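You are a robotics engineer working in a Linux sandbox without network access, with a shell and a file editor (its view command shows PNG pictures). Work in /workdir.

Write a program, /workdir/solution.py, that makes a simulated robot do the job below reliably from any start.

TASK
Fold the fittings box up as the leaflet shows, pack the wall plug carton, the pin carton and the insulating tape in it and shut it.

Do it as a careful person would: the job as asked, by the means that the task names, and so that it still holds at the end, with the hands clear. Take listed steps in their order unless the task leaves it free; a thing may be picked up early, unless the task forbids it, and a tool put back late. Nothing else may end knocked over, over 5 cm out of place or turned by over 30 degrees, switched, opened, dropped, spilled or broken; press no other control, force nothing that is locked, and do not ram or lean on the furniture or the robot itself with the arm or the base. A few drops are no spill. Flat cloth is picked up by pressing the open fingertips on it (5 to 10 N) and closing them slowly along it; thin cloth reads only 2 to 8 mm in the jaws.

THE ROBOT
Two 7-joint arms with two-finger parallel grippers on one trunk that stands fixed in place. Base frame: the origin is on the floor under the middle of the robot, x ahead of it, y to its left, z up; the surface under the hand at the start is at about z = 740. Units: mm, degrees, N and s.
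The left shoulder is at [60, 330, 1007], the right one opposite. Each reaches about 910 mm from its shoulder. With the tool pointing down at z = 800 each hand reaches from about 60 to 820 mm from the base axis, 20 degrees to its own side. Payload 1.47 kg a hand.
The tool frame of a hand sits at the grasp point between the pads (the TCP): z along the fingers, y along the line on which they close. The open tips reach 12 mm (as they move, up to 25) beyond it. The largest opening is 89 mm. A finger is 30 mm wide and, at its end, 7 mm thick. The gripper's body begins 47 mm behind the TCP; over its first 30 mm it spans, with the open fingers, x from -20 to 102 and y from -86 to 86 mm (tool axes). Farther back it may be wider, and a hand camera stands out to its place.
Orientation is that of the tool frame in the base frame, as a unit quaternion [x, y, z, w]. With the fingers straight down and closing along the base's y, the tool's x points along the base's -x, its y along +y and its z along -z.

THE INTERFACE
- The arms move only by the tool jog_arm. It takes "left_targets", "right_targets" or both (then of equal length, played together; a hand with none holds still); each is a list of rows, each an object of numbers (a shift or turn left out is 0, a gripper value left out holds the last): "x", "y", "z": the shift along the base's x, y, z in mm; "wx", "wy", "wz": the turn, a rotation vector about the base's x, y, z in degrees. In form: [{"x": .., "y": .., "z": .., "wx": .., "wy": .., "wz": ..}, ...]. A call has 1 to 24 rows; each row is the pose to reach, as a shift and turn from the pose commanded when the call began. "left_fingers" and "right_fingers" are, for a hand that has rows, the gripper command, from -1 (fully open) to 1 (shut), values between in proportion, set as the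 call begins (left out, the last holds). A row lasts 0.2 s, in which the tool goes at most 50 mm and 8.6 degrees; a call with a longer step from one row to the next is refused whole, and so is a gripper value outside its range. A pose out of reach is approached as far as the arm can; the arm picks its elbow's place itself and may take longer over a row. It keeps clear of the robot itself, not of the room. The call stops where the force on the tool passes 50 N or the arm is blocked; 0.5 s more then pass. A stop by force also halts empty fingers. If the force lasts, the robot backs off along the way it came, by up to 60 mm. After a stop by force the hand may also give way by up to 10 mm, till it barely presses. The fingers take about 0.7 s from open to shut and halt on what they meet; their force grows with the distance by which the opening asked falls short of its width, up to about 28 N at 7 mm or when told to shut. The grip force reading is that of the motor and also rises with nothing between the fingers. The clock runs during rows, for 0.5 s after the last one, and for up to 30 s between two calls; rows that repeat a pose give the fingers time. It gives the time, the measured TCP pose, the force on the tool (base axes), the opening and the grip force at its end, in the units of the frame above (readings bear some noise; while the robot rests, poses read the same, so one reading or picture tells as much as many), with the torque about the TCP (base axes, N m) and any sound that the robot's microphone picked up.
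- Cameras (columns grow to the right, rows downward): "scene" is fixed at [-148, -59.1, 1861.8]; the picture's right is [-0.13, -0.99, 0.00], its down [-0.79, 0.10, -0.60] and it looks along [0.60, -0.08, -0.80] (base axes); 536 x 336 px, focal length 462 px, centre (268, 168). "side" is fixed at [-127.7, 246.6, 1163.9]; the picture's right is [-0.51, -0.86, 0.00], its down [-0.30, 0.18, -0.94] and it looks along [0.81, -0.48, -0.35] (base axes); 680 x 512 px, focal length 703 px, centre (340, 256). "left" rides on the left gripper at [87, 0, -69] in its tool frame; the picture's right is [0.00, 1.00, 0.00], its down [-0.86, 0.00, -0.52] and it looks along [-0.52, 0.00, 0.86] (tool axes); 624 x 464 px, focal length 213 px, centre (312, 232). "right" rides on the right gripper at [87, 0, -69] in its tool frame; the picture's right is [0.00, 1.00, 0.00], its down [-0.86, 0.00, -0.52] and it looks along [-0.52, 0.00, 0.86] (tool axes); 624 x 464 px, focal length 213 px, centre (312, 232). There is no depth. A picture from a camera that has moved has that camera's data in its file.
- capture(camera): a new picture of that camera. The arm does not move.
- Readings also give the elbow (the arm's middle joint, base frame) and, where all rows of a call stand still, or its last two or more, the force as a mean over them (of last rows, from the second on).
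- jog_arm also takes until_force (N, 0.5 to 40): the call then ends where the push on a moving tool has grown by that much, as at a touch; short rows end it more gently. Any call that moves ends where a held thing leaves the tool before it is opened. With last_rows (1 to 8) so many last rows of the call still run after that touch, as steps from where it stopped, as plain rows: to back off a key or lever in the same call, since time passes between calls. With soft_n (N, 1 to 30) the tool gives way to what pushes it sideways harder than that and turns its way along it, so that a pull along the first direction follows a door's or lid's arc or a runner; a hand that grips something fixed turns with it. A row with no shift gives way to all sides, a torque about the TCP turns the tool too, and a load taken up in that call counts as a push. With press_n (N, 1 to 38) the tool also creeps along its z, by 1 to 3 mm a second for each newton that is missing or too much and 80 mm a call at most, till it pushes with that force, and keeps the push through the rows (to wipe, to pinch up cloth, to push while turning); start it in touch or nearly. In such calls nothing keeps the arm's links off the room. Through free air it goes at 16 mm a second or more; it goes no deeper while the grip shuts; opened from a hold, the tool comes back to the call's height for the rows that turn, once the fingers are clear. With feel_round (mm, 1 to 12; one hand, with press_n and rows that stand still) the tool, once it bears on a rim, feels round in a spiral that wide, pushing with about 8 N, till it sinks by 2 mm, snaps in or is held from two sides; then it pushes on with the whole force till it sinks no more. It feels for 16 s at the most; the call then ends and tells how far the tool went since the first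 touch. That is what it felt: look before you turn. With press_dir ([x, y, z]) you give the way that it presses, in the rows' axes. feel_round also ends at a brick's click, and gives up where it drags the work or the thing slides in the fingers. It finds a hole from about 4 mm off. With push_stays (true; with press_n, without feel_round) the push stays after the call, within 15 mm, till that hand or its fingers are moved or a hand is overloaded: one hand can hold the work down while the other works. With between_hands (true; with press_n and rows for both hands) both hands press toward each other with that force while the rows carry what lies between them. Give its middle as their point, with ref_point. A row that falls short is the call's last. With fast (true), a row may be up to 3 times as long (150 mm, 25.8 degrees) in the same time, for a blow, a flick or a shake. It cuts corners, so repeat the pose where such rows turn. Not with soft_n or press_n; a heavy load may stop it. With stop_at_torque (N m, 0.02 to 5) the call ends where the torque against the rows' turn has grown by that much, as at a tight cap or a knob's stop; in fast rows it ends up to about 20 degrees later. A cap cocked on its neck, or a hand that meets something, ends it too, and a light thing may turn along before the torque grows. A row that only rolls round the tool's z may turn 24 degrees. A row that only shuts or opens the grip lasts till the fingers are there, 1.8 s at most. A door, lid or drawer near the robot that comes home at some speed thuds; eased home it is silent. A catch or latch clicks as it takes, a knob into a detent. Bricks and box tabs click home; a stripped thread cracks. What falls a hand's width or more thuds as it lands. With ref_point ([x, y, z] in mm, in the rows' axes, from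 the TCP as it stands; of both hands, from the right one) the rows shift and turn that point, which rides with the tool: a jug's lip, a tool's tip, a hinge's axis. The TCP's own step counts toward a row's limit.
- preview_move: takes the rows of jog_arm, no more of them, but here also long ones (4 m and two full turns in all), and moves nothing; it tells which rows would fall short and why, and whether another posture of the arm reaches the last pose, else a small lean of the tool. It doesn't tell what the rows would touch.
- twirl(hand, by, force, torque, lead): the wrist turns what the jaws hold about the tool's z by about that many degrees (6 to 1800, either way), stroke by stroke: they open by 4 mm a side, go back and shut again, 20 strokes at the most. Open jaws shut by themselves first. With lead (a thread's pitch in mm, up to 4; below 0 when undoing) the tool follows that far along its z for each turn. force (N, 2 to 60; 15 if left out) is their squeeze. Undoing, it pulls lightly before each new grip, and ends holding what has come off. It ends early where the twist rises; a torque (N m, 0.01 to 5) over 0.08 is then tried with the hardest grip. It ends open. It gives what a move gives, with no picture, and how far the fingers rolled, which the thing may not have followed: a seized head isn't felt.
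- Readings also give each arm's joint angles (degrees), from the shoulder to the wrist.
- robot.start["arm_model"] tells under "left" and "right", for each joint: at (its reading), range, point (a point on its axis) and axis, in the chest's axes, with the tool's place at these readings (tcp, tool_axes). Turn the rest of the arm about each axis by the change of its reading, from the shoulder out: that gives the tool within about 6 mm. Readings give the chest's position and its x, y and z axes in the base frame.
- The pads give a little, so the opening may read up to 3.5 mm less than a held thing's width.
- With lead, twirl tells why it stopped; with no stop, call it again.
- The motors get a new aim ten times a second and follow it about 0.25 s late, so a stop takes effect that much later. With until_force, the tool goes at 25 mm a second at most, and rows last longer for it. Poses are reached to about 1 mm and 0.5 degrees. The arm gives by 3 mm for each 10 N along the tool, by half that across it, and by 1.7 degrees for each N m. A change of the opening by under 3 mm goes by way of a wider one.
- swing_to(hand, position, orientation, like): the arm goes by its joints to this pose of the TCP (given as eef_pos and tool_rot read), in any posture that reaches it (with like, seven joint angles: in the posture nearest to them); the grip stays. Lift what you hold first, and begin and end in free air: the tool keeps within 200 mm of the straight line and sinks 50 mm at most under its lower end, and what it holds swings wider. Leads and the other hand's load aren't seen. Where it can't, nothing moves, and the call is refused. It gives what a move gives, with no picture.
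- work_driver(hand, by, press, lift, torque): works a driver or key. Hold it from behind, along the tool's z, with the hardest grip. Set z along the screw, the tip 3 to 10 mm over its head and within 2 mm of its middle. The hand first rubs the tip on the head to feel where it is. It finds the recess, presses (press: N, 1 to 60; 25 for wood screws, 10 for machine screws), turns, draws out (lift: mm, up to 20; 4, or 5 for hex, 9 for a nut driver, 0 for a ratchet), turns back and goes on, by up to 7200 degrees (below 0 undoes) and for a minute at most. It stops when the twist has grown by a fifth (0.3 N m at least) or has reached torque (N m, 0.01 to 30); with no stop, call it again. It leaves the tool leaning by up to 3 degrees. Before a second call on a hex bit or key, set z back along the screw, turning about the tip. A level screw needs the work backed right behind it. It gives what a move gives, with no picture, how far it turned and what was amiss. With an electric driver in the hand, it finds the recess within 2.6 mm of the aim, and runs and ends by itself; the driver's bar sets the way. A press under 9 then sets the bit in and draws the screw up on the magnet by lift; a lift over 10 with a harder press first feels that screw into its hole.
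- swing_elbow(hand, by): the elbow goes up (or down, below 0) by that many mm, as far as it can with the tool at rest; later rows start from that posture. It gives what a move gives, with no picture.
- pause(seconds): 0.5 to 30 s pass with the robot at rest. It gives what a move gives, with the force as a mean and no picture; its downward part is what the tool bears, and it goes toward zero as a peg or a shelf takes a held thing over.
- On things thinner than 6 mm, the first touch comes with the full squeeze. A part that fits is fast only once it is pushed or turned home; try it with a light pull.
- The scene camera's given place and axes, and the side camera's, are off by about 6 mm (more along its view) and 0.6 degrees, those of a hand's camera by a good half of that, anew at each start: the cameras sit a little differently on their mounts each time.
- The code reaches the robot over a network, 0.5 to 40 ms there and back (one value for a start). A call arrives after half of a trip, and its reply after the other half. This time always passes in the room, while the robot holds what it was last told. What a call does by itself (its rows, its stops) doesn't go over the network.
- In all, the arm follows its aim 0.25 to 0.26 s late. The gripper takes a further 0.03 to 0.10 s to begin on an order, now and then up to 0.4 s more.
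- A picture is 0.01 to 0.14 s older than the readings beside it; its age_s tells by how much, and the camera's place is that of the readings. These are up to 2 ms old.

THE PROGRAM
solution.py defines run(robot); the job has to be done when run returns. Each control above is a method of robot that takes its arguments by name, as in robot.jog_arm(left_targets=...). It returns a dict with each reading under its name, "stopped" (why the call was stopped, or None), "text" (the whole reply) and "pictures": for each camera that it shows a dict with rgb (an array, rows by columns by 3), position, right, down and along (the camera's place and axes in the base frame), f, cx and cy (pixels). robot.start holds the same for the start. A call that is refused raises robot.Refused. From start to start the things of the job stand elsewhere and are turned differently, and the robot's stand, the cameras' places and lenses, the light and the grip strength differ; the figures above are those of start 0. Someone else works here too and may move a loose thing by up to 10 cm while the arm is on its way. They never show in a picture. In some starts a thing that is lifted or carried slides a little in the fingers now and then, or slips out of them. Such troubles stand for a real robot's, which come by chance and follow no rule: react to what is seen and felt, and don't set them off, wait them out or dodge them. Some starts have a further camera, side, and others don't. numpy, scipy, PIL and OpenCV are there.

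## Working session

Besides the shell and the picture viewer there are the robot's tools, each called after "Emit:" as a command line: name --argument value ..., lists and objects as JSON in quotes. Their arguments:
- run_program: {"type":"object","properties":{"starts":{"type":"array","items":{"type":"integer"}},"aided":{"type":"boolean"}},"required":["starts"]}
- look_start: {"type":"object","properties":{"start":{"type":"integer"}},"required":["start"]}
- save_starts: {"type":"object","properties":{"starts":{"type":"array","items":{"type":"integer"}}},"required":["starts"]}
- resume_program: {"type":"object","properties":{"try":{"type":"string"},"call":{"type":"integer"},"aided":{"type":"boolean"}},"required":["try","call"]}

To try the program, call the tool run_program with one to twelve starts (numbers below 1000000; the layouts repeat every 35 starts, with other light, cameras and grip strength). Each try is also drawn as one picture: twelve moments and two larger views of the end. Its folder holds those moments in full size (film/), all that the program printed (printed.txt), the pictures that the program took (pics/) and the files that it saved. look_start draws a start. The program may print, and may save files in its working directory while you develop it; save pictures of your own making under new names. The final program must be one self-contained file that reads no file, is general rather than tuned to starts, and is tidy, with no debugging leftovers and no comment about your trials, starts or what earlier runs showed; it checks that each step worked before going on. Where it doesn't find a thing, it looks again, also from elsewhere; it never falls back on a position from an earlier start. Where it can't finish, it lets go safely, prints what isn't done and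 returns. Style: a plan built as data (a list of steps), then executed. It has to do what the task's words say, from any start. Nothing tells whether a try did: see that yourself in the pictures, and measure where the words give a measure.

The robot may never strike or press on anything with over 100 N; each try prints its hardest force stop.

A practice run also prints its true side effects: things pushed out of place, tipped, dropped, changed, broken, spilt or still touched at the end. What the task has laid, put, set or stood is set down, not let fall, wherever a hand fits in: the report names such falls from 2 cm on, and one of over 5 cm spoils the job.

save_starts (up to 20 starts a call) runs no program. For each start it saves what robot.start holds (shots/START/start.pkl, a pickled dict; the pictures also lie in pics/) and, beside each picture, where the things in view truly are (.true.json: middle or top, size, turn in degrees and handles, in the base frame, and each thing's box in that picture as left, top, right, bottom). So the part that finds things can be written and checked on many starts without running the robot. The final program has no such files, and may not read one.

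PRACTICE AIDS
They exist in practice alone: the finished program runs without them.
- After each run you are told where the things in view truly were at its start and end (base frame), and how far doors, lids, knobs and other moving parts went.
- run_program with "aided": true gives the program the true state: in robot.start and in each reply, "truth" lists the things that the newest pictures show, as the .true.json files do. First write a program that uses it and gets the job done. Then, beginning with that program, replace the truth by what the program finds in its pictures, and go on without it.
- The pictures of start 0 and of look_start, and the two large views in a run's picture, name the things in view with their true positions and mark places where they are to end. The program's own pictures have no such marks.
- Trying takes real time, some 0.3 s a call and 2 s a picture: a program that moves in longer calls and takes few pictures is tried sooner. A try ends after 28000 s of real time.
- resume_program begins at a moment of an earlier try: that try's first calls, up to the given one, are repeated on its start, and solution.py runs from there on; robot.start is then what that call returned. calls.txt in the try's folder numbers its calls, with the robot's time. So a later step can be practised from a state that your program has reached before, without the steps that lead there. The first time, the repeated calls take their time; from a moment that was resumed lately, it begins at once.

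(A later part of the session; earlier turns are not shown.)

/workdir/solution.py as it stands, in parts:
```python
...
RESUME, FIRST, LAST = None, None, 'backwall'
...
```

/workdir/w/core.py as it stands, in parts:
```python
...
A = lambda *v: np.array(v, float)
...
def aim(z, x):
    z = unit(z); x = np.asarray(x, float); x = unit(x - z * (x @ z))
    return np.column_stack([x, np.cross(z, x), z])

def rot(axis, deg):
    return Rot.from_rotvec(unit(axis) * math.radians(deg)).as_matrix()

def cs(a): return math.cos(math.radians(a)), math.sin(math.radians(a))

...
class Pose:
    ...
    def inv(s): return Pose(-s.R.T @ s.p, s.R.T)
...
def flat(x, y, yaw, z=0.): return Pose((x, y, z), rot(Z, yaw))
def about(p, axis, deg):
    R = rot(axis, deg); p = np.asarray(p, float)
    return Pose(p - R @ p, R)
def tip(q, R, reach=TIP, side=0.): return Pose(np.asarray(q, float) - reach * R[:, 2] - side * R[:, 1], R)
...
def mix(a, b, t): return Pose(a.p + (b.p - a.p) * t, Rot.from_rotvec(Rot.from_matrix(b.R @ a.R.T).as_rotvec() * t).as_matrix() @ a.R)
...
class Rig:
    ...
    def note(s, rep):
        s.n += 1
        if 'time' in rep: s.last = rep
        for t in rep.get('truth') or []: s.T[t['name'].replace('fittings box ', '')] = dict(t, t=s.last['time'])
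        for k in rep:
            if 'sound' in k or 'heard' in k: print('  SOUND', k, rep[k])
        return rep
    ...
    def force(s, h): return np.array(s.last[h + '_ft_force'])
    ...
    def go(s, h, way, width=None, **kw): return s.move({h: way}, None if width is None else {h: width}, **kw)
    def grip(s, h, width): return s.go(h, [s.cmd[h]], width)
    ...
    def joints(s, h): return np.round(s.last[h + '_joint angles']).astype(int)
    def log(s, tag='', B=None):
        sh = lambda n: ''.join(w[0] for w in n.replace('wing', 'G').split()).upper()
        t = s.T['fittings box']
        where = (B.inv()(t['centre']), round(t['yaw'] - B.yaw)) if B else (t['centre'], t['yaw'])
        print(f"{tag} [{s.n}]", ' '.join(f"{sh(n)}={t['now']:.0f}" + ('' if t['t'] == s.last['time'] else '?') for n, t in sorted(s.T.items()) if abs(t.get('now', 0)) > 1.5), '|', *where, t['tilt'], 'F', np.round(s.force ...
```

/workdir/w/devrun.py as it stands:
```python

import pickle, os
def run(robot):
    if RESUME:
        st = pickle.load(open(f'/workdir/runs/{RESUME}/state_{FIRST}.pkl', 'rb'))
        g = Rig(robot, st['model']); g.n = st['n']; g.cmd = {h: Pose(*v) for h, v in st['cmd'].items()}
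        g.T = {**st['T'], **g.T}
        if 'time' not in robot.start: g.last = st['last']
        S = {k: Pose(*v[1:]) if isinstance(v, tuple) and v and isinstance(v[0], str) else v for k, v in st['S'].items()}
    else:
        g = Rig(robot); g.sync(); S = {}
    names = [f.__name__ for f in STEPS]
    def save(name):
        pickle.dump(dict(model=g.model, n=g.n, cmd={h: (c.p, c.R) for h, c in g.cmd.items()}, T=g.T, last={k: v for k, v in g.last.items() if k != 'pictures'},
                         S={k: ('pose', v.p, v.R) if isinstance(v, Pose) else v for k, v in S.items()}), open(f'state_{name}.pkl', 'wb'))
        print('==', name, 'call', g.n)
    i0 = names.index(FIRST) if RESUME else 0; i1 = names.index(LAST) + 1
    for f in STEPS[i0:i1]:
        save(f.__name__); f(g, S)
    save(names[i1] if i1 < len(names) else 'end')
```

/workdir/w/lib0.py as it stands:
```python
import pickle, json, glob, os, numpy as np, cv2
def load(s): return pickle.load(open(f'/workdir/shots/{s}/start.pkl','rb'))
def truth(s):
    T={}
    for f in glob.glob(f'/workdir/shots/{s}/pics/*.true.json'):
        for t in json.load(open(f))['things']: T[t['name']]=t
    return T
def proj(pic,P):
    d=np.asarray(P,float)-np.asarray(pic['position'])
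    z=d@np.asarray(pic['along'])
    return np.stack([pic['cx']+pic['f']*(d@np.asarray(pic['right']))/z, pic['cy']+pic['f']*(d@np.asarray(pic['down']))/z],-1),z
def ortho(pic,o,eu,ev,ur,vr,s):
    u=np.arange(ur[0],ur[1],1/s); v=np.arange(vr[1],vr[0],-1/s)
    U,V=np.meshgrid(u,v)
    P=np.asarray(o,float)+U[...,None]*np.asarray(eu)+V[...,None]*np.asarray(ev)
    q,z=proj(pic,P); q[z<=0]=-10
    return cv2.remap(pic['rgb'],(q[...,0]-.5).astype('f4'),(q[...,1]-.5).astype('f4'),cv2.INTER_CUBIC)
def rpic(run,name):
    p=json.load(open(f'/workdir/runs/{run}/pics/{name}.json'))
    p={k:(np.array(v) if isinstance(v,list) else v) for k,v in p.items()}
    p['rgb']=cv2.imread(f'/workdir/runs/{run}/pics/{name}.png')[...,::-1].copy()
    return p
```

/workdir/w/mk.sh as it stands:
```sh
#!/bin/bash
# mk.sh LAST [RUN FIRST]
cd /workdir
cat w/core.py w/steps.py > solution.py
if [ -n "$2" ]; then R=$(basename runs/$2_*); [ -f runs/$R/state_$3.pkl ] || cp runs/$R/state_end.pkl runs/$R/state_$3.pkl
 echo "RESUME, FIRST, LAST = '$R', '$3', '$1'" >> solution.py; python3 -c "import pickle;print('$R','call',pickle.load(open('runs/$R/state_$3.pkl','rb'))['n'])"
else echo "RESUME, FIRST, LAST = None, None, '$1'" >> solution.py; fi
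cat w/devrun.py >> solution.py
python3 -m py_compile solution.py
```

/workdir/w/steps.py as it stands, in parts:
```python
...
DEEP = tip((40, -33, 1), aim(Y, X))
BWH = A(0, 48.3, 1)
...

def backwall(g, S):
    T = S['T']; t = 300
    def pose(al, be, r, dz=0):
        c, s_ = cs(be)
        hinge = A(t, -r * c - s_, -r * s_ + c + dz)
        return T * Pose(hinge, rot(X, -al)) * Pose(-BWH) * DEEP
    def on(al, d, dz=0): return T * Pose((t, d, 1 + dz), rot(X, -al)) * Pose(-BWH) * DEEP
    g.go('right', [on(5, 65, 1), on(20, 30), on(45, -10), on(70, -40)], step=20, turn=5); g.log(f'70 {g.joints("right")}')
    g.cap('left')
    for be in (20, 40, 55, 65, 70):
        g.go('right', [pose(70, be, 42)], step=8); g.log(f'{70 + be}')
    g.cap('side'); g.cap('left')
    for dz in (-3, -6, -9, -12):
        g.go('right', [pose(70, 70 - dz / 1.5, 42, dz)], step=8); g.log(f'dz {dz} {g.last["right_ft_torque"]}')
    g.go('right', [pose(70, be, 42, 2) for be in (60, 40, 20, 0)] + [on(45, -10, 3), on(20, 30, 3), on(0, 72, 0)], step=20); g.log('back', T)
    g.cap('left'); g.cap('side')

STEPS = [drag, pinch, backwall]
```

View /workdir/runs/014_start27/film.png

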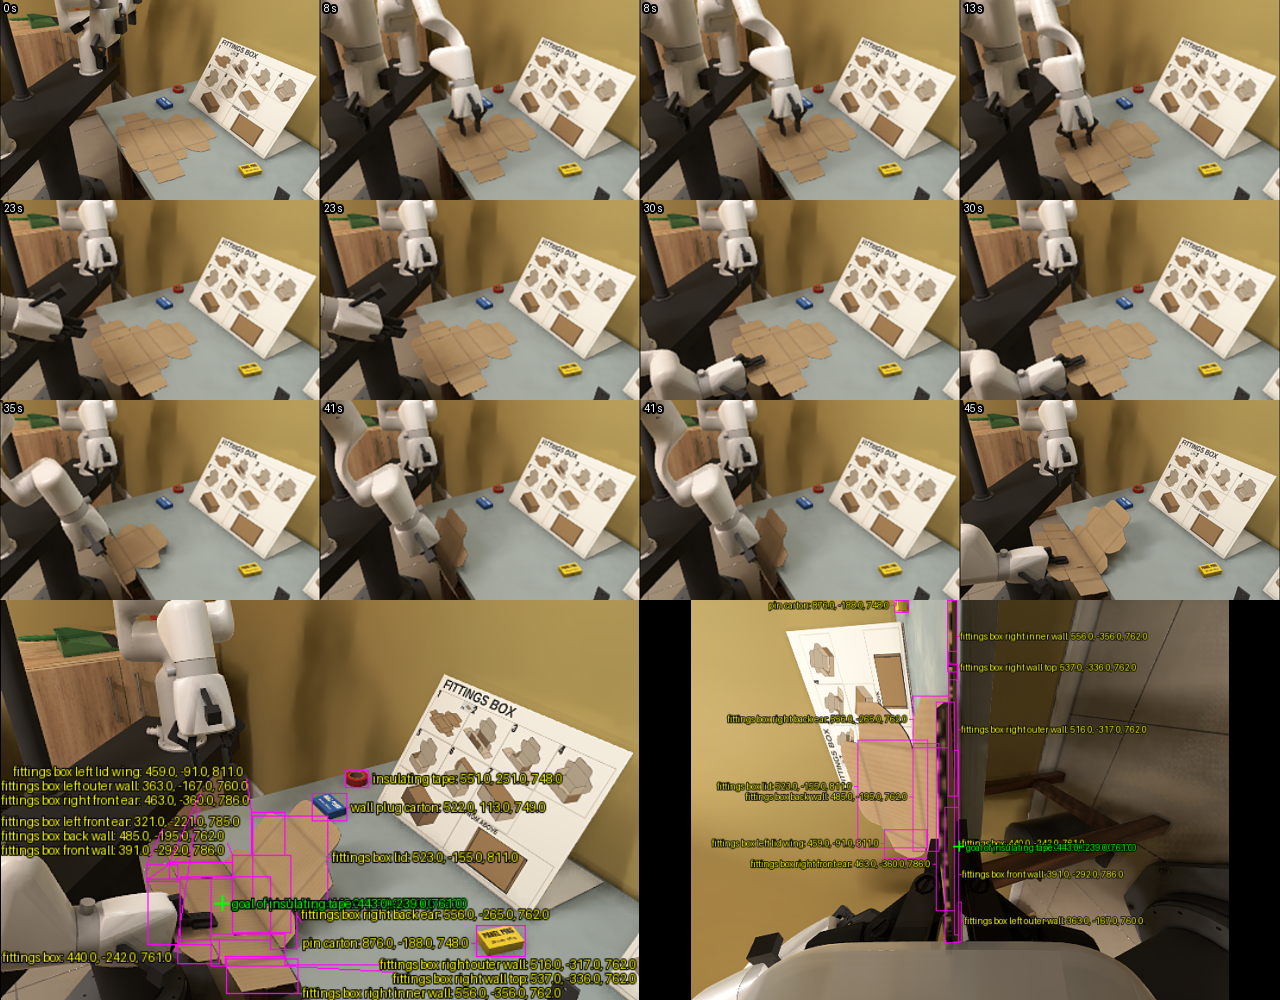

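```bash
cd /workdir; ls runs/014_start27 runs/014_start27/pics | tr '\n' ' '; tail -3 runs/014_start27/calls.txt; python3 -c "
import cv2,glob,numpy as np
f=sorted(glob.glob('runs/014_start27/pics/*side.png'))
cv2.imwrite('w/a.png',np.hstack([cv2.imread(x) for x in f[-2:]]))"
```

```text
runs/014_start27: calls.txt film film.png pics printed.txt solution.py state_backwall.pkl state_drag.pkl state_end.pkl state_pinch.pkl  runs/014_start27/pics: 000_left.json 000_left.png 000_right.json 000_right.png 000_scene.json 000_scene.png 000_side.json 000_side.png 012_left.json 012_left.png 020_left.json 020_left.png 027_side.json 027_side.png 028_left.json 028_left.png 035_left.json 035_left.png 036_side.json 036_side.png 28 45.4 s jog_arm
29 45.4 s capture
30 45.5 s capture
```

View /workdir/w/a.png

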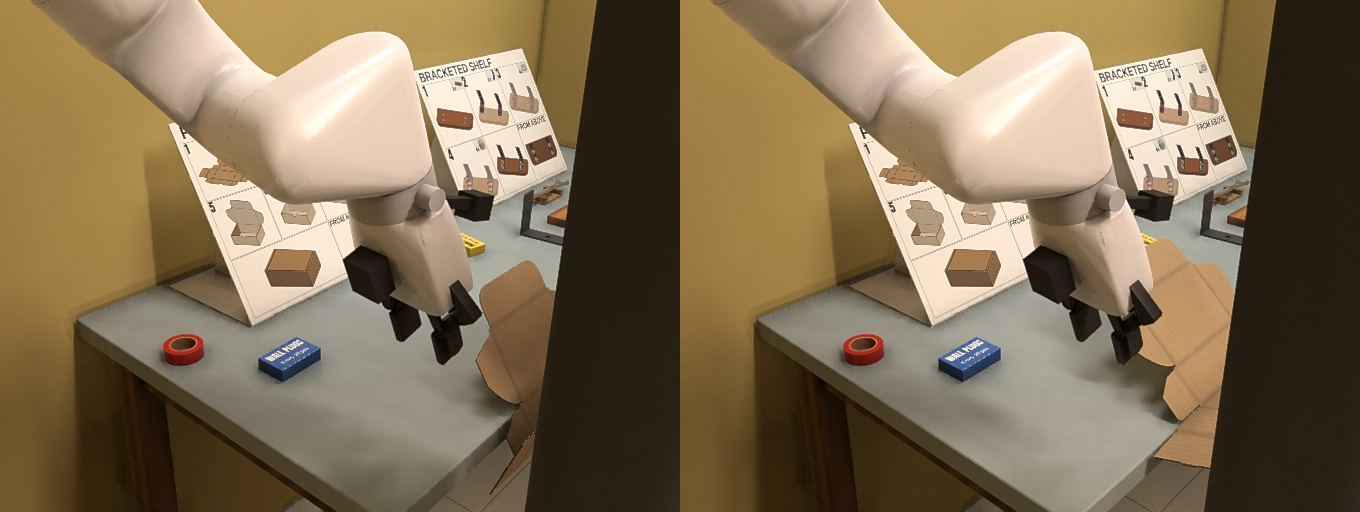

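```bash
cd /workdir; python3 - <<'E'
s=open('w/steps.py').read()
i=s.index('def backwall')
s=s[:i]+'''def backwall(g, S):
    T = S['T'] = flat(253, -8, -45, 740) * Pose((0, 11, 0)); t = 300
    def pose(al, be, r, dz=0):
        c, s_ = cs(be)
        hinge = A(t, -r * c - s_, -r * s_ + c + dz)
        return T * Pose(hinge, rot(X, -al)) * Pose(-BWH) * DEEP
    def on(al, d, dz=0): return T * Pose((t, d, 1 + dz), rot(X, -al)) * Pose(-BWH) * DEEP
    g.go('right', [on(5, 55, 1), on(20, 30), on(45, -10), on(75, -40)] + [pose(75, be, 40) for be in (20, 40, 55)], step=20, turn=5); g.log(f'130 {g.joints("right")}')
    for be in (62, 66, 70, 74, 78, 82, 86, 90):
        g.go('right', [pose(75, be, 40)], step=8); g.log(f'{75 + be} {g.last["right_ft_torque"]} {g.last["right_gripper_force"]}')
        if np.linalg.norm(g.force('right')) > 18: break
    g.go('right', [pose(75, be, 42, 4) for be in (60, 40, 20)] + [on(70, -40, 15), on(45, -10, 15), on(20, 30, 15), on(0, 68, 8), on(0, 68, 0)], step=20); g.log('back', T)
    S['B'] = g.cmd['right'] * DEEP.inv(); g.log('', S['B'])

HOLD = tip((45, -75, 1), aim(rot(Z, 15) @ Y, X))
FWH = A(0, -48.6, 1)
def holder(B, a=90): return B * about(FWH, X, -a) * HOLD
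def frontwall(g, S):
    B = S['B']; T = S['T']
    g.grip('right', 16)
    g.go('right', holder(B, 0), step=15); g.grip('right', 0); g.log('regrip', B)
    W = S['B'] = T * flat(300, 90, 0)
    g.go('right', [holder(mix(B, W, t), 90 * t) for t in np.linspace(0.1, 1, 10)]); g.log(f'up {g.joints("right")}', W)

STEPS = [drag, pinch, backwall, frontwall]
'''
open('w/steps.py','w').write(s)
E
w/mk.sh frontwall 014 backwall
```

```text
014_start27 call 14
```

Emit:
resume_program --try "014_start27" --call 14 --aided true

```text
start 27: the program ran to its end; ended at 51 s after 11 calls; force stops 0; side effects: fit box front is still touched; picture: runs/015_start27/film.png
truly, at the start (base frame, mm): fittings box middle [538.0, -137.0, 741.0], turned -51.0 degrees; wall plug carton middle [522.0, 113.0, 749.0], turned -44.0 degrees; fittings box inside top [541.0, -135.0, 742.0], turned -51.0 degrees; pin carton middle [876.0, -188.0, 748.0], turned 31.0 degrees; insulating tape middle [551.0, 251.0, 748.0], turned -9.0 degrees; fittings box front wall middle [480.0, -184.0, 741.0], turned to 0.0 degrees (shut 90.0, open 0.0); fittings box left front ear middle [419.0, -105.0, 741.0], turned to -0.0 degrees (shut 90.0, open 0.0); fittings box left outer wall middle [471.0, -54.0, 741.0], turned to -0.0 degrees (shut 90.0, open 0.0); fittings box left wall top middle [453.0, -32.0, 741.0], turned to -0.0 degrees (shut 90.0, open 0.0); fittings box right front ear middle [543.0, -260.0, 741.0], turned to -0.0 degrees (shut 90.0, open 0.0); fittings box left inner wall middle [436.0, -10.0, 741.0], turned to -0.0 degrees (shut 90.0, open 0.0); fittings box right outer wall middle [604.0, -221.0, 741.0], turned to -0.0 degrees (shut 90.0, open 0.0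); fittings box back wall middle [596.0, -91.0, 741.0], turned to -0.0 degrees (shut 90.0, open 0.0); fittings box left back ear middle [532.0, -14.0, 741.0], turned to 0.0 degrees (shut 90.0, open 0.0); fittings box right wall top middle [622.0, -243.0, 741.0], turned to -0.0 degrees (shut 90.0, open 0.0); fittings box right back ear middle [656.0, -169.0, 741.0], turned to 0.0 degrees (shut 90.0, open 0.0)
truly, at the end (base frame, mm): fittings box middle [536.0, -149.0, 742.0], turned -45.0 degrees; wall plug carton middle [522.0, 113.0, 749.0], turned -44.0 degrees; fittings box inside top [539.0, -146.0, 743.0], turned -45.0 degrees; pin carton middle [876.0, -188.0, 748.0], turned 31.0 degrees; insulating tape middle [551.0, 251.0, 748.0], turned -9.0 degrees; fittings box right front ear middle [572.0, -253.0, 767.0], turned to 0.5 degrees (shut 90.0, open 0.0); fittings box front wall middle [502.0, -183.0, 768.0], turned to 88.9 degrees (shut 90.0, open 0.0); fittings box right outer wall middle [612.0, -224.0, 742.0], turned to 0.3 degrees (shut 90.0, open 0.0); fittings box right wall top middle [632.0, -244.0, 742.0], turned to -0.1 degrees (shut 90.0, open 0.0); fittings box right back ear middle [648.0, -177.0, 763.0], turned to 0.1 degrees (shut 90.0, open 0.0); fittings box back wall middle [579.0, -106.0, 765.0], turned to 65.0 degrees (shut 90.0, open 0.0); fittings box right inner wall middle [652.0, -264.0, 743.0], turned to -0.0 degrees (shut 90.0, open 0.0); fittings box right lid wing middle [666.0, -148.0, 832.0], turned to 0.3 degrees (shut 90.0, open 0.0); fittings box left front ear middle [432.0, -113.0, 767.0], turned to 0.0 degrees (shut 90.0, open 0.0); fittings box lid middle [601.0, -84.0, 831.0], turned to -0.1 degrees (shut 90.0,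 open 0.0); fittings box left outer wall middle [461.0, -73.0, 742.0], turned to 0.4 degrees (shut 90.0, open 0.0)
truly, parts that move: fittings box front wall turns from 90 (shut) to 0 (open) degrees: 0 at the start, -1.1 to 89 on the way, 88.9 at the end; fittings box left front ear turns from 90 (shut) to 0 (open) degrees: -0 at the start, -0 to -0 on the way, 0 at the end; fittings box left outer wall turns from 90 (shut) to 0 (open) degrees: -0 at the start, -0 to 0.4 on the way, 0.4 at the end; fittings box left wall top turns from 90 (shut) to 0 (open) degrees: -0 at the start, -0 to -0 on the way, 0 at the end; fittings box right front ear turns from 90 (shut) to 0 (open) degrees: -0 at the start, -0 to 0.5 on the way, 0.5 at the end; fittings box left inner wall turns from 90 (shut) to 0 (open) degrees: -0 at the start, -0 to -0 on the way, 0 at the end; fittings box right outer wall turns from 90 (shut) to 0 (open) degrees: -0 at the start, -2.8 to 0.3 on the way, 0.3 at the end; fittings box back wall turns from 90 (shut) to 0 (open) degrees: -0 at the start, -0.1 to 141.9 on the way, 65 at the end
== backwall call 14
130 [ 38   1 -32 150  29  20  25] [15] BW=128 | [448.0, -239.0, 755.0] -45.0 75 F [ 0  1 -1] [-1 -1  1] w 44.9 2.1
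137 [-0.07, 0.06, 0.04] 23.9 [16] BW=135 | [451.0, -237.0, 752.0] -45.0 75 F [0 1 0] [ 0 -2  1] w 44.9 2.1
141 [-0.1, 0.06, 0.03] 24.4 [17] BW=138 | [452.0, -235.0, 751.0] -45.0 75 F [-1  0  0] [-2 -3  2] w 44.9 2.1
145 [-0.17, 0.12, 0.06] 24.4 [18] BW=140 | [453.0, -235.0, 751.0] -45.0 76 F [-2 -1  0] [-4 -4  5] w 44.9 2.1
149 [-0.17, 0.21, 0.09] 24.7 [19] BW=141 ROW=-2 | [454.0, -234.0, 751.0] -45.0 76 F [0 1 0] [-9 -8 11] w 44.9 2.1
153 [-0.21, 0.4, 0.13] 24.2 [20] BW=142 ROW=-3 | [454.0, -234.0, 751.0] -45.0 77 F [0 0 0] [-13 -10  16] w 44.9 2.1
back [21] BW=64 | [300.5  18.    1. ] 0 0 F [1 0 0] [0 0 1] w 44.9 2.1
 [21] BW=64 | [ 0.5 -1.7  1. ] 0 0 F [1 0 0] [0 0 1] w 44.9 2.1
== frontwall call 21
regrip [24] BW=64 | [ 0.5 -1.7  1. ] 0 0 F [ 0 -1  0] [0 1 0] w 44.9 2.3
up [ 152  -31 -141  114   -9   50   60] [25] BW=65 FW=89 | [-0.2 -0.6  2. ] 0 1 F [-1  0  0] [ 0 -1  0] w 44.9 2.3
== end call 25
```

```bash
cd /workdir; for r in 008 009 010 011; do echo "--- $r"; cut -c1-170 runs/${r}_*/printed.txt | tail -24; done; cat w/e6.py | tail -32
```

```text
--- 008
17 [-60.3   4.6  24.4] [-4.3  3.5 16.8] [152.   -1.8  16. ] [ 0.  -0.1 -1. ]
15 [-60.3   4.6  24.4] [-3.9  1.8 16.6] [151.4  -1.1  14.9] [ 0.5 -0.7  2. ]
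14 [-60.2   4.7  24.4] [-3.   2.3 17.2] [151.3  -1.1  14.8] [-0.2  0.1  2.8]
13 [-60.2   4.7  24.4] [-3.   2.  16.9] [151.3  -1.1  14.8] [-0.1  0.5  4.7]
148[148.5  -1.2  14.9] [9]  | box 598.0 -28.0 741.0 -90.0 0 F [-3.2  1.1 17.5] [ 0.2 -2.4  4.4]
145[146.4  -0.9  15.6] [10]  | box 598.0 -28.0 741.0 -90.0 0 F [-2.6  2.  17. ] [-1.3 -2.5  6.2]
143[145.1  -0.6  16. ] [11]  | box 598.0 -28.0 741.0 -90.0 0 F [-2.2  1.6 16.4] [-1.4 -3.7  6.6]
141[143.6  -0.2  16.5] [12]  | box 598.0 -28.0 741.0 -90.0 0 F [-4.1  1.4 17.7] [-1.  -2.9  5.4]
 [13]  | box 598.0 -28.0 741.0 -90.0 0 F [-4.1  1.4 17.7] [-1.  -2.9  5.4]
2[140.3  -0.4  17.1] [14]  | box 598.0 -28.0 741.0 -90.0 0 F [-2.9  2.5 18. ] [-0.6  0.2  0.2]
4[140.4  -0.8  21.8] [15]  | box 598.0 -28.0 741.0 -90.0 0 F [-3.3  2.6 17.3] [ 0.2 -0.2  0.5]
8[138.9   0.9  29.5] [16]  | box 598.0 -28.0 741.0 -90.0 0 F [-2.7  2.2 16.6] [-0.6 -0.5  0.5]
12[137.6  -0.3  36.9] [17]  | box 598.0 -28.0 741.0 -90.0 0 F [-2.1  2.2 17.6] [ 0.6 -0.2 -0.4]
20[133.5   0.3  52. ] [18]  | box 598.0 -28.0 741.0 -90.0 0 F [-3.3  1.1 16.9] [-0.1  1.1 -0.2]
30[125.7   1.   69.6] [19]  | box 598.0 -28.0 741.0 -90.0 0 F [-2.4  0.9 16.7] [-0.5 -0.1  0.3]
 [21]  | box 598.0 -28.0 741.0 -90.0 0 F [-2.4  0.9 16.7] [-0.5 -0.1  0.3]
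rel [23]  | box 598.0 -28.0 741.0 -90.0 0 F [-2.9  0.9 16.7] [ 0.8 -0.4  0. ]
rel [24]  | box 598.0 -28.0 741.0 -90.0 0 F [-3.1  0.9 16.5] [ 0.3  0.1 -0.2]
[  -6.1 -106.9  198.8]
--- 009
press[-43.8  25.8  24.6] [3]  | box 596.0 -27.0 741.0 -90.0 0 F [-1.6  0.8  6.9] [ 0.5 -0.6 -0.4]
drag[-42.5 -25.9  24.8] [5]  | box 563.0 -31.0 741.0 -88.0 0 F [2.1 0.2 3.9] [ 0.5 -0.8 -0.2]
at 20 [-0.02, 0.0, 0.01] [8] FW=29 | box 565.0 -32.0 741.0 -87.0 0 F [ 0.5  1.6 13.2] [-1.1 -0.7 -1.3]
  rel [9] FW=14 | box 565.0 -32.0 741.0 -87.0 0 F [-0.1  1.1 12.5] [-2.7 -0.7 -0.2]
  5s [10] FW=14 | box 565.0 -32.0 741.0 -87.0 0 F [ 0.   2.  12.9] [-1.6 -1.3  0.6]
at 45 [-0.03, 0.09, 0.04] [11] FW=50 | box 565.0 -32.0 741.0 -87.0 0 F [-0.2  1.9 13.3] [ 0.   1.6 -2.5]
  rel [12] FW=23 | box 565.0 -32.0 741.0 -87.0 0 F [-0.1  1.  12.2] [-0.5  0.1 -0.3]
  5s [13] FW=23 | box 565.0 -32.0 741.0 -87.0 0 F [ 0.6  0.2 12. ] [0.  0.9 0. ]
at 90 [-0.03, -0.04, -0.01] [14] FW=88 | box 565.0 -32.0 741.0 -87.0 0 F [ 1.   0.  12.2] [-2.7  1.3  1. ]
  rel [15] FW=44 | box 565.0 -32.0 741.0 -87.0 0 F [-0.2  1.2 12.2] [-0.3  0.  -0.6]
  5s [16] FW=44 | box 565.0 -32.0 741.0 -87.0 0 F [ 0.1  0.5 12. ] [0.5 0.2 0.1]
at 120 [-0.02, -0.07, 0.01] [17] FW=111 | box 565.0 -32.0 741.0 -87.0 0 F [ 0.6  1.2 12.3] [-0.8 -0.5  1.8]
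  rel [18] FW=56 | box 565.0 -32.0 741.0 -87.0 0 F [-1.   0.6 12.5] [0.7 0.5 0.5]
  5s [19] FW=56 | box 565.0 -32.0 741.0 -87.0 0 F [-0.4  0.8 12.7] [-0.5  0.4 -0.2]
at 150 [-0.02, -0.01, 0.01] [20] FW=134 | box 565.0 -32.0 741.0 -87.0 0 F [ 0.   0.6 12.5] [-1.   1.2  1.2]
  rel [21] FW=69 | box 565.0 -32.0 741.0 -87.0 0 F [ 0.7  0.4 12.6] [-0.6 -0.6 -0.4]
  5s [22] FW=69 | box 565.0 -32.0 741.0 -87.0 0 F [ 0.6  0.8 12.2] [-0.2 -1.   0.4]
  35s [23] FW=69 | box 565.0 -32.0 741.0 -87.0 0 F [-0.2  0.5 12.3] [-0.6  0.2 -0.4]
--- 010
[151.6  -0.4  14.1] [0.2 0.5 2.3] [0.0, 1.0, 0.02, 0.002]
push[141.1   1.2  14. ] [5]  | box 596.0 -21.0 741.0 -90.0 0 F [ 0.4  0.3 -0.5] [-0.6 -1.5  3.5]
lift[135.7   0.2  18.1] [6]  | box 596.0 -18.0 741.0 -91.0 0 F [-0.2  0.8  0.3] [ 0.  -0.9 -0.8]
lift[130.4   0.9  23.4] [7]  | box 596.0 -18.0 741.0 -91.0 0 F [-1.   0.3 -0.2] [-0.2 -0.1 -0.1]
lift[125.4   0.2  28.1] [8]  | box 596.0 -18.0 741.0 -91.0 0 F [-0.4  1.1 -0.6] [ 0.6 -0.5  0.9]
rel [9]  | box 596.0 -18.0 741.0 -91.0 0 F [-0.8  0.1 -0.3] [0.2 0.5 0.3]
[152.3   0.1  14.2] [-0.3 -1.5  3.5] [0.001, 1.0, 0.018, 0.002]
push[140.9   0.6  14.1] [13]  | box 597.0 -13.0 741.0 -91.0 0 F [-0.6  0.3  0.1] [-0.5 -2.8  4.1]
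lift[135.4   0.5  15. ] [14]  | box 598.0 -7.0 741.0 -91.0 0 F [ 0.6  0.9 -0.2] [-0.5  0.4 -0.3]
lift[130.   -0.2  17.6] [15]  | box 598.0 -7.0 741.0 -91.0 0 F [ 0.2 -0.5 -0.3] [-0.9  1.   0. ]
lift[124.7   0.1  20. ] [16]  | box 598.0 -7.0 741.0 -91.0 0 F [1.  0.  0.4] [-1.1 -0.3  0.3]
rel [17]  | box 598.0 -7.0 741.0 -91.0 0 F [ 0.7 -0.4  0.4] [ 0.2 -0.7 -0.1]
[151.    1.2  14.1] [-0.2 -0.6  3.1] [0.001, 1.0, 0.019, 0.001]
push[140.4   1.4  14.9] [21]  | box 599.0 -2.0 741.0 -91.0 0 F [ 1.1 -0.1 -0.8] [-0.9 -1.3  3.8]
lift[136.3   0.1  23.2] [22]  | box 599.0 -1.0 741.0 -92.0 0 F [ 0.3 -0.9 -0.4] [0.8 0.7 0.4]
lift[129.5   0.4  34.7] [23]  | box 599.0 -1.0 741.0 -92.0 0 F [0.2 0.3 0.8] [ 0.1 -0.2  0.2]
lift[125.8   0.4  42.6] [24]  | box 599.0 -1.0 741.0 -92.0 0 F [0.2 0.  0. ] [ 0.5 -0.3  0.6]
rel [25]  | box 599.0 -1.0 741.0 -92.0 0 F [ 0.1 -0.5  0.5] [ 0.3 -0.2  0.8]
--- 011
[ 51.  -30.6  23.3] [3] FW=141 LBE=1 LFE=-6 RFE=-6 | box 569.0 -32.0 741.0 -84.0 0 F [ 2.8  0.2 10.7] [-4.8  0.1  5.8]
[ 50.4 -25.6  22.7] [4] FW=143 LBE=1 LFE=-10 LOW=1 RFE=-10 ROW=1 | box 571.0 -31.0 741.0 -82.0 0 F [ 4.4 -0.7 10. ] [-9.8 -2.2 16.3]
[ 49.3 -21.6  21.6] [5] FW=145 LBE=1 LFE=-14 LOW=1 RFE=-14 ROW=1 | box 572.0 -30.0 741.0 -80.0 0 F [ 6.3  0.8 10.2] [-10.1  -2.   21. ]
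[ 49.3 -21.5  21.4] [6] FW=145 LBE=1 LFE=-15 LOW=1 RFE=-15 ROW=1 | box 572.0 -30.0 741.0 -80.0 0 F [6.6 0.1 9.6] [-10.3  -2.5  24.6]
  short right 18.1 
[ 49.2 -21.3  21.1] [7] FW=146 LBE=1 LFE=-17 LOW=1 RFE=-17 ROW=1 | box 572.0 -30.0 741.0 -80.0 0 F [6.9 0.2 8.6] [-13.6  -5.1  31.3]
  short right 20.5 
[ 49.3 -20.8  20.6] [8] FW=147 LBE=1 LFE=-19 LOW=1 RFE=-19 ROW=1 | box 572.0 -30.0 741.0 -80.0 0 F [8.9 0.1 7.6] [-15.3  -5.3  36.3]
  short right 23.3 
[ 49.1 -19.6  19.4] [9] FW=148 LBE=1 LFE=-24 LOW=1 RFE=-24 ROW=1 | box 572.0 -30.0 741.0 -80.0 0 F [10.6  0.3  7.8] [-14.9  -6.5  39. ]
rel [13] FW=86 LBE=1 LFE=-8 LOW=1 RFE=-8 | box 572.0 -30.0 741.0 -79.0 0 F [ 2.5  1.8 12.3] [-0.5  0.8 -0.6]
back [15] FW=18 LBE=1 LFE=-1 RFE=-1 | box 570.0 -31.0 741.0 -80.0 0 F [ 0.6  3.5 11.7] [-0.5  0.1  0.3]
rel [17] FW=46 LBE=1 LFE=-4 RFE=-4 | box 570.0 -31.0 741.0 -80.0 0 F [ 1.1  2.6 11.9] [ 0.  -0.5 -0.4]
back [19] LBE=1 | box 570.0 -31.0 741.0 -80.0 0 F [ 1.5  2.6 11.4] [1.6 0.3 3.6]
rel [21] FW=28 LBE=1 LFE=-2 RFE=-2 | box 570.0 -31.0 741.0 -80.0 0 F [ 1.3  1.7 11.9] [-1.  -0.4 -0.3]
40 every row is in reach
30 every row is in reach
20 every row is in reach
10 every row is in reach
0 every row is in reach
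dict_keys(['stopped', 'text', 'every row is in reach', 'truth', 'pictures'])
def run(robot):
    b = Bot(robot)
    A=np.array
    D = frame([0,0,-1],[-1,0,0])
    b.note(robot.pause(seconds=0.5)); b.cap('right')
    c=A(b.T['fittings box']['centre'])-[0,0,1]; Z=rot(UP,b.T['fittings box']['yaw']); Y=rot(UP,b.T['fittings box']['yaw']+90)
    def P(u,v,z): return c+Z@A([u,v,z])
    def U(h): return Z.T@(b.meas(h)[0]+24.3*b.meas(h)[1][:,2]-c)
    def tip(u,v,z,R): return (P(u,v,z)-24.3*R[:,2],R)
    RR=Y@rot([1,0,0],20)@D
    b.move(right=[tip(50,-110,40,RR)])
    b.move(right=[tip(50,-70,28,RR),tip(50,-45,25,RR),tip(50,-30,20,RR)],step=8); b.angles(str(U('right')))
    for v,z in ((-25,14),(-22,9),(-22,6),(-22,3),(-22,0),(-22,-4)):
        b.move(right=[tip(50,v,z,RR)]*2,step=8); b.angles(str(U('right')))
    b.cap('left');b.cap('right')
    b.move(right=[tip(50,-40,20,RR),tip(50,-90,30,RR)],step=10);b.cap('right'); b.angles('rel')
    # bend back
    b.move(right=[tip(50,-90,80,RR),tip(50,-20,80,RR),tip(50,-20,35,RR),tip(50,-60,30,RR),tip(50,-70,20,RR)],step=15);b.cap('right'); b.angles('back')
    b.move(right=[tip(50,-55,35,RR),tip(50,-20,35,RR)],step=15);b.cap('right'); b.angles('rel')
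    b.move(right=[tip(50,-60,30,RR),tip(50,-70,20,RR),tip(50,-75,2,RR)],step=15);b.cap('right'); b.angles('back')
    b.move(right=[tip(50,-70,20,RR),tip(50,-55,35,RR),tip(50,-20,35,RR)],step=15);b.cap('right'); b.angles('rel')
    for u in (40,30,20,10,0):
        r=robot.preview_move(right_targets=[dict(zip('xyz',map(float,tip(u,25,10,RR)[0]-b.cmd['right'][0])))]); print(u,r['text'][:300])
    print(r.keys())
```

```bash
cd /workdir; python3 - <<'E'
s=open('w/steps.py').read()
s=s.replace("STEPS = [drag, pinch, backwall, frontwall]",'''def test(g, S):
    T = S['T'] = flat(253, -8, -45, 740) * Pose((0, 11, 0)); t = 300
    def pose(al, be, r, dz=0):
        c, s_ = cs(be)
        hinge = A(t, -r * c - s_, -r * s_ + c + dz)
        return T * Pose(hinge, rot(X, -al)) * Pose(-BWH) * DEEP
    def on(al, d, dz=0): return T * Pose((t, d, 1 + dz), rot(X, -al)) * Pose(-BWH) * DEEP
    g.go('right', [on(-15, 40, 70)] * 2); g.log('air')
    def fold(be): g.go('right', [on(20, 30, 10), on(45, -10, 10), on(75, -40, 10)] + [pose(75, b, 40) for b in (20, 40, 55, be)], step=20); g.log(f'fold {be}')
    def look():
        g.go('right', [pose(75, be, 42, 4) for be in (60, 40, 20)] + [on(70, -40, 15), on(45, -10, 15), on(20, 30, 15), on(0, 30, 20)], step=30); g.log('  level')
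        g.go('right', [on(-20, 30, 70)] * 3); g.log('  nose up')
    fold(64); look()
    fold(64); look()
    fold(64); g.note(g.r.pause(seconds=30)); g.log('held'); look()
    fold(78)
    for be in (80, 82, 84, 86, 88):
        g.go('right', [pose(75, be, 40)], step=8); g.log(f'{75 + be} {g.last["right_ft_torque"]}')
        if np.linalg.norm(g.force('right')) > 36: break
    look()

STEPS = [drag, pinch, test, backwall, frontwall]''')
open('w/steps.py','w').write(s)
E
cp runs/014_start27/state_backwall.pkl runs/014_start27/state_test.pkl; w/mk.sh test 014 test
```

```text
014_start27 call 14
```

Emit:
resume_program --try "014_start27" --call 14 --aided true

```text
start 27: the program ran to its end; ended at 103 s after 19 calls; force stops 0; side effects: fit box is still touched; fit box front is still touched; picture: runs/016_start27/film.png
truly, at the start (base frame, mm): fittings box middle [538.0, -137.0, 741.0], turned -51.0 degrees; wall plug carton middle [522.0, 113.0, 749.0], turned -44.0 degrees; fittings box inside top [541.0, -135.0, 742.0], turned -51.0 degrees; pin carton middle [876.0, -188.0, 748.0], turned 31.0 degrees; insulating tape middle [551.0, 251.0, 748.0], turned -9.0 degrees; fittings box front wall middle [480.0, -184.0, 741.0], turned to 0.0 degrees (shut 90.0, open 0.0); fittings box left front ear middle [419.0, -105.0, 741.0], turned to -0.0 degrees (shut 90.0, open 0.0); fittings box left outer wall middle [471.0, -54.0, 741.0], turned to -0.0 degrees (shut 90.0, open 0.0); fittings box left wall top middle [453.0, -32.0, 741.0], turned to -0.0 degrees (shut 90.0, open 0.0); fittings box right front ear middle [543.0, -260.0, 741.0], turned to -0.0 degrees (shut 90.0, open 0.0); fittings box left inner wall middle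 [436.0, -10.0, 741.0], turned to -0.0 degrees (shut 90.0, open 0.0); fittings box right outer wall middle [604.0, -221.0, 741.0], turned to -0.0 degrees (shut 90.0, open 0.0); fittings box back wall middle [596.0, -91.0, 741.0], turned to -0.0 degrees (shut 90.0, open 0.0); fittings box left back ear middle [532.0, -14.0, 741.0], turned to 0.0 degrees (shut 90.0, open 0.0); fittings box right wall top middle [622.0, -243.0, 741.0], turned to -0.0 degrees (shut 90.0, open 0.0); fittings box right back ear middle [656.0, -169.0, 741.0], turned to 0.0 degrees (shut 90.0, open 0.0)
truly, at the end (base frame, mm): fittings box middle [463.0, -223.0, 793.0], turned -45.0 degrees; wall plug carton middle [522.0, 113.0, 749.0], turned -44.0 degrees; fittings box inside top [466.0, -221.0, 796.0], turned -45.0 degrees; pin carton middle [876.0, -188.0, 748.0], turned 31.0 degrees; insulating tape middle [551.0, 251.0, 748.0], turned -9.0 degrees; fittings box front wall middle [414.0, -273.0, 768.0], turned to -0.2 degrees (shut 90.0, open 0.0); fittings box right front ear middle [485.0, -342.0, 769.0], turned to 0.5 degrees (shut 90.0, open 0.0); fittings box right outer wall middle [539.0, -299.0, 793.0], turned to -1.4 degrees (shut 90.0, open 0.0); fittings box right wall top middle [559.0, -318.0, 792.0], turned to -0.1 degrees (shut 90.0, open 0.0); fittings box back wall middle [495.0, -191.0, 836.0], turned to 70.3 degrees (shut 90.0, open 0.0); fittings box right back ear middle [566.0, -261.0, 834.0], turned to 0.1 degrees (shut 90.0, open 0.0); fittings box right inner wall middle [579.0, -338.0, 792.0], turned to -0.0 degrees (shut 90.0, open 0.0); fittings box left front ear middle [345.0, -202.0, 769.0], turned to 0.0 degrees (shut 90.0, open 0.0); fittings box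 left inner wall middle [348.0, -108.0, 791.0], turned to -0.0 degrees (shut 90.0, open 0.0); fittings box left lid wing middle [431.0, -126.0, 910.0], turned to 0.2 degrees (shut 90.0, open 0.0); fittings box left back ear middle [425.0, -121.0, 834.0], turned to 0.1 degrees (shut 90.0, open 0.0)
truly, parts that move: fittings box front wall turns from 90 (shut) to 0 (open) degrees: 0 at the start, -6 to 0.2 on the way, -0.2 at the end; fittings box left front ear turns from 90 (shut) to 0 (open) degrees: -0 at the start, -0 to -0 on the way, 0 at the end; fittings box left outer wall turns from 90 (shut) to 0 (open) degrees: -0 at the start, -1.5 to -0 on the way, -1.5 at the end; fittings box left wall top turns from 90 (shut) to 0 (open) degrees: -0 at the start, -0 to -0 on the way, 0 at the end; fittings box right front ear turns from 90 (shut) to 0 (open) degrees: -0 at the start, -0 to 0.5 on the way, 0.5 at the end; fittings box left inner wall turns from 90 (shut) to 0 (open) degrees: -0 at the start, -0 to -0 on the way, -0 at the end; fittings box right outer wall turns from 90 (shut) to 0 (open) degrees: -0 at the start, -3.5 to 0.1 on the way, -1.4 at the end; fittings box back wall turns from 90 (shut) to 0 (open) degrees: -0 at the start, -1 to 142.6 on the way, 70.3 at the end
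== test call 14
air [15]  | [468.0, -218.0, 797.0] -45.0 15 F [ 0  1 -1] [0 0 0] w 44.9 2.1
fold 64 [16] BW=138 | [451.0, -235.0, 751.0] -45.0 75 F [0 1 0] [-2 -1  3] w 44.9 2.1
  level [17] BW=55 | [460.0, -226.0, 761.0] -45.0 0 F [ 0 -1  0] [ 0 -1  0] w 44.9 2.1
  nose up [18] BW=55 | [462.0, -224.0, 793.0] -45.0 20 F [0 1 0] [0 0 1] w 44.9 2.1
fold 64 [19] BW=138 | [451.0, -235.0, 751.0] -45.0 75 F [0 0 0] [-2 -1  2] w 44.9 2.1
  level [20] BW=58 | [460.0, -226.0, 760.0] -45.0 0 F [ 1 -1  0] [ 0  0 -1] w 44.9 2.1
  nose up [21] BW=58 | [462.0, -224.0, 794.0] -45.0 20 F [0 0 0] [0 0 0] w 44.9 2.1
fold 64 [22] BW=137 | [451.0, -236.0, 751.0] -45.0 75 F [0 0 0] [-1 -1  0] w 44.9 2.1
held [23] BW=137 | [451.0, -236.0, 751.0] -45.0 76 F [0 0 0] [ 0 -1  0] w 44.9 2.1
  level [24] BW=68 | [460.0, -226.0, 760.0] -45.0 0 F [1 0 1] [-1  0 -1] w 44.9 2.1
  nose up [25] BW=68 | [462.0, -225.0, 793.0] -45.0 20 F [0 0 0] [0 0 0] w 44.9 2.1
fold 78 [26] BW=142 ROW=-3 | [453.0, -234.0, 749.0] -45.0 77 F [0 0 0] [-10 -10  11] w 44.9 2.1
155 [-0.31, 0.47, 0.11] [27] BW=142 FW=-2 ROW=-3 | [453.0, -234.0, 749.0] -45.0 78 F [0 0 1] [-12 -12  13] w 44.9 2.4
157 [-0.37, 0.56, 0.13] [28] BW=142 FW=-3 ROW=-3 | [453.0, -233.0, 750.0] -45.0 79 F [ 0 -1  0] [-14 -12  14] w 44.9 2.4
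159 [-0.22, 0.65, 0.18] [29] BW=142 FW=-4 ROW=-3 | [453.0, -233.0, 750.0] -45.0 80 F [ 0  0 -1] [-14 -13  15] w 44.9 2.9
161 [-0.19, 0.78, 0.12] [30] BW=142 FW=-4 ROW=-3 | [454.0, -233.0, 751.0] -45.0 81 F [0 0 0] [-15 -14  17] w 44.9 2.9
163 [-0.26, 0.71, 0.09] [31] BW=143 FW=-6 ROW=-4 | [454.0, -233.0, 751.0] -45.0 82 F [0 0 0] [-14 -14  18] w 44.9 3.3
  level [32] BW=70 | [460.0, -226.0, 760.0] -45.0 0 F [0 0 0] [-1 -1 -1] w 44.9 2.2
  nose up [33] BW=70 | [463.0, -223.0, 793.0] -45.0 20 F [1 0 0] [2 1 0] w 44.9 2.2
== backwall call 33
```

```bash
cd /workdir; python3 - <<'E'
s=open('w/steps.py').read()
i=s.index("    g.go('right', [on(-15, 40, 70)] * 2)"); j=s.index('STEPS')
s=s[:i]+'''    g.go('right', [on(20, 30, 10), on(45, -10, 10), on(60, -40, 10)] + [pose(60, b, 40) for b in (20, 40, 55, 70)], step=20)
    def look(tag):
        g.go('right', [pose(a, 82, 40) + T.R @ A(0, -4 - (60 - a) / 6, 0) for a in (45, 30, 15, 0, 0, 0)], turn=5); g.log(tag)
    def fold(): g.go('right', [pose(a, 82, 40) + T.R @ A(0, -(60 - a) / 6, 0) for a in (30, 45, 60)], turn=5); g.log('  fold')
    g.go('right', pose(60, 82, 40), step=8); g.log('  fold'); look('0')
    for secs in (5, 10, 30, 60, 90):
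        fold()
        for k in range(0, secs, 30): g.note(g.r.pause(seconds=min(30, secs)))
        look(secs)

'''+s[j:]
open('w/steps.py','w').write(s)
E
w/mk.sh test 014 test
```

```text
014_start27 call 14
```

Emit:
resume_program --try "014_start27" --call 14 --aided true

```text
start 27: the program ran to its end; ended at 269 s after 21 calls; force stops 0; side effects: fit box is still touched; fit box front is still touched; picture: runs/017_start27/film.png
truly, at the start (base frame, mm): fittings box middle [538.0, -137.0, 741.0], turned -51.0 degrees; wall plug carton middle [522.0, 113.0, 749.0], turned -44.0 degrees; fittings box inside top [541.0, -135.0, 742.0], turned -51.0 degrees; pin carton middle [876.0, -188.0, 748.0], turned 31.0 degrees; insulating tape middle [551.0, 251.0, 748.0], turned -9.0 degrees; fittings box front wall middle [480.0, -184.0, 741.0], turned to 0.0 degrees (shut 90.0, open 0.0); fittings box left front ear middle [419.0, -105.0, 741.0], turned to -0.0 degrees (shut 90.0, open 0.0); fittings box left outer wall middle [471.0, -54.0, 741.0], turned to -0.0 degrees (shut 90.0, open 0.0); fittings box left wall top middle [453.0, -32.0, 741.0], turned to -0.0 degrees (shut 90.0, open 0.0); fittings box right front ear middle [543.0, -260.0, 741.0], turned to -0.0 degrees (shut 90.0, open 0.0); fittings box left inner wall middle [436.0, -10.0, 741.0], turned to -0.0 degrees (shut 90.0, open 0.0); fittings box right outer wall middle [604.0, -221.0, 741.0], turned to -0.0 degrees (shut 90.0, open 0.0); fittings box back wall middle [596.0, -91.0, 741.0], turned to -0.0 degrees (shut 90.0, open 0.0); fittings box left back ear middle [532.0, -14.0, 741.0], turned to 0.0 degrees (shut 90.0, open 0.0); fittings box right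 wall top middle [622.0, -243.0, 741.0], turned to -0.0 degrees (shut 90.0, open 0.0); fittings box right back ear middle [656.0, -169.0, 741.0], turned to 0.0 degrees (shut 90.0, open 0.0)
truly, at the end (base frame, mm): fittings box middle [422.0, -260.0, 701.0], turned -45.0 degrees; wall plug carton middle [522.0, 113.0, 749.0], turned -44.0 degrees; fittings box inside top [425.0, -257.0, 702.0], turned -45.0 degrees; pin carton middle [876.0, -188.0, 748.0], turned 31.0 degrees; insulating tape middle [551.0, 251.0, 748.0], turned -9.0 degrees; fittings box front wall middle [370.0, -313.0, 701.0], turned to -0.1 degrees (shut 90.0, open 0.0); fittings box right front ear middle [442.0, -382.0, 701.0], turned to 0.4 degrees (shut 90.0, open 0.0); fittings box right outer wall middle [498.0, -335.0, 700.0], turned to -0.4 degrees (shut 90.0, open 0.0); fittings box right wall top middle [519.0, -355.0, 700.0], turned to -0.1 degrees (shut 90.0, open 0.0); fittings box back wall middle [460.0, -222.0, 726.0], turned to 77.0 degrees (shut 90.0, open 0.0); fittings box right back ear middle [531.0, -292.0, 724.0], turned to 0.6 degrees (shut 90.0, open 0.0); fittings box right inner wall middle [538.0, -375.0, 700.0], turned to -0.0 degrees (shut 90.0, open 0.0); fittings box left front ear middle [300.0, -243.0, 701.0], turned to 0.0 degrees (shut 90.0, open 0.0); fittings box left outer wall middle [346.0, -185.0, 701.0], turned to -0.3 degrees (shut 90.0, open 0.0); fittings box lid middle [472.0, -210.0, 798.0], turned to -0.4 degrees (shut 90.0, open 0.0); fittings box right lid wing middle [538.0, -274.0, 799.0], turned to 0.3 degrees (shut 90.0, open 0.0)
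truly, parts that move: fittings box front wall turns from 90 (shut) to 0 (open) degrees: 0 at the start, -0.7 to 0.2 on the way, -0.1 at the end; fittings box left front ear turns from 90 (shut) to 0 (open) degrees: -0 at the start, -0 to -0 on the way, 0 at the end; fittings box left outer wall turns from 90 (shut) to 0 (open) degrees: -0 at the start, -0.3 to -0 on the way, -0.3 at the end; fittings box left wall top turns from 90 (shut) to 0 (open) degrees: -0 at the start, -0 to -0 on the way, 0 at the end; fittings box right front ear turns from 90 (shut) to 0 (open) degrees: -0 at the start, -0 to 0.5 on the way, 0.4 at the end; fittings box left inner wall turns from 90 (shut) to 0 (open) degrees: -0 at the start, -0 to -0 on the way, 0 at the end; fittings box right outer wall turns from 90 (shut) to 0 (open) degrees: -0 at the start, -0.4 to 0.1 on the way, -0.4 at the end; fittings box back wall turns from 90 (shut) to 0 (open) degrees: -0 at the start, -0.1 to 138.8 on the way, 77 at the end
== test call 14
  fold [16] BW=139 | [451.0, -236.0, 742.0] -45.0 60 F [0 1 0] [-2 -3  2] w 44.9 2.1
0 [17] BW=65 | [423.0, -262.0, 701.0] -45.0 0 F [-1  0  0] [ 0 -1  0] w 44.9 2.1
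  fold [18] BW=138 | [448.0, -235.0, 742.0] -45.0 61 F [1 0 0] [-1 -2  1] w 44.9 2.1
5 [20] BW=76 | [425.0, -262.0, 699.0] -45.0 0 F [0 0 0] [-1  1 -1] w 44.9 2.1
  fold [21] BW=138 | [449.0, -236.0, 741.0] -45.0 60 F [0 0 0] [-2 -2  0] w 44.9 2.1
10 [23] BW=77 | [424.0, -261.0, 701.0] -45.0 0 F [0 0 0] [1 0 0] w 44.9 2.1
  fold [24] BW=138 | [449.0, -236.0, 742.0] -45.0 61 F [0 0 0] [-2 -2  1] w 44.9 2.1
30 [26] BW=77 | [425.0, -262.0, 700.0] -45.0 0 F [0 0 1] [ 0 -1  0] w 44.9 2.1
  fold [27] BW=138 | [448.0, -235.0, 741.0] -45.0 61 F [0 0 1] [-2 -3  0] w 44.9 2.1
60 [30] BW=77 | [423.0, -260.0, 700.0] -45.0 0 F [1 0 0] [ 0  0 -2] w 44.9 2.1
  fold [31] BW=138 | [448.0, -235.0, 742.0] -45.0 61 F [0 0 0] [-2 -2  0] w 44.9 2.1
90 [35] BW=77 | [422.0, -260.0, 701.0] -45.0 0 F [0 0 0] [ 1  0 -1] w 44.9 2.1
== backwall call 35
```

```bash
cd /workdir
cat > w/o1.py <<'E'
import sys; sys.path.insert(0,'w')
from lib0 import *
p=rpic('014_start27','012_left')
import json
print(p['position'],p['along'])
tr=[t for t in json.load(open('runs/014_start27/pics/012_left.json')).items()][:0]
best=[]
for s in range(35):
    st=load(s); T=truth(s); b=T['fittings box']
    for cam in ('left','right'):
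        pic=st['pictures'][cam]; d=np.linalg.norm(np.array(pic['position'])[:2]-np.array(b['centre'][:2]))
        best.append((round(d),s,cam,round(pic['position'][2])))
best.sort(); print(best[:8])
ims=[]
for _,s,cam,_ in best[:2]:
    st=load(s); b=truth(s)['fittings box']; a=np.radians(b['yaw']); eu=np.array([np.cos(a),np.sin(a),0]); ev=np.array([-np.sin(a),np.cos(a),0])
    im=ortho(st['pictures'][cam],[b['centre'][0],b['centre'][1],742],eu,ev,(-200,200),(-115,255),2.0)
    ims.append(im[...,::-1])
cv2.imwrite('w/a.png',np.hstack(ims))
E
python3 w/o1.py
```

```text
[367.5 -68.8 997.4] [-0.1174  0.1545 -0.981 ]
[(150, 29, 'right', 1055), (163, 23, 'right', 1043), (175, 28, 'right', 1051), (180, 16, 'right', 1094), (185, 7, 'right', 1108), (189, 34, 'right', 1061), (195, 18, 'right', 1093), (198, 27, 'right', 1124)]
```

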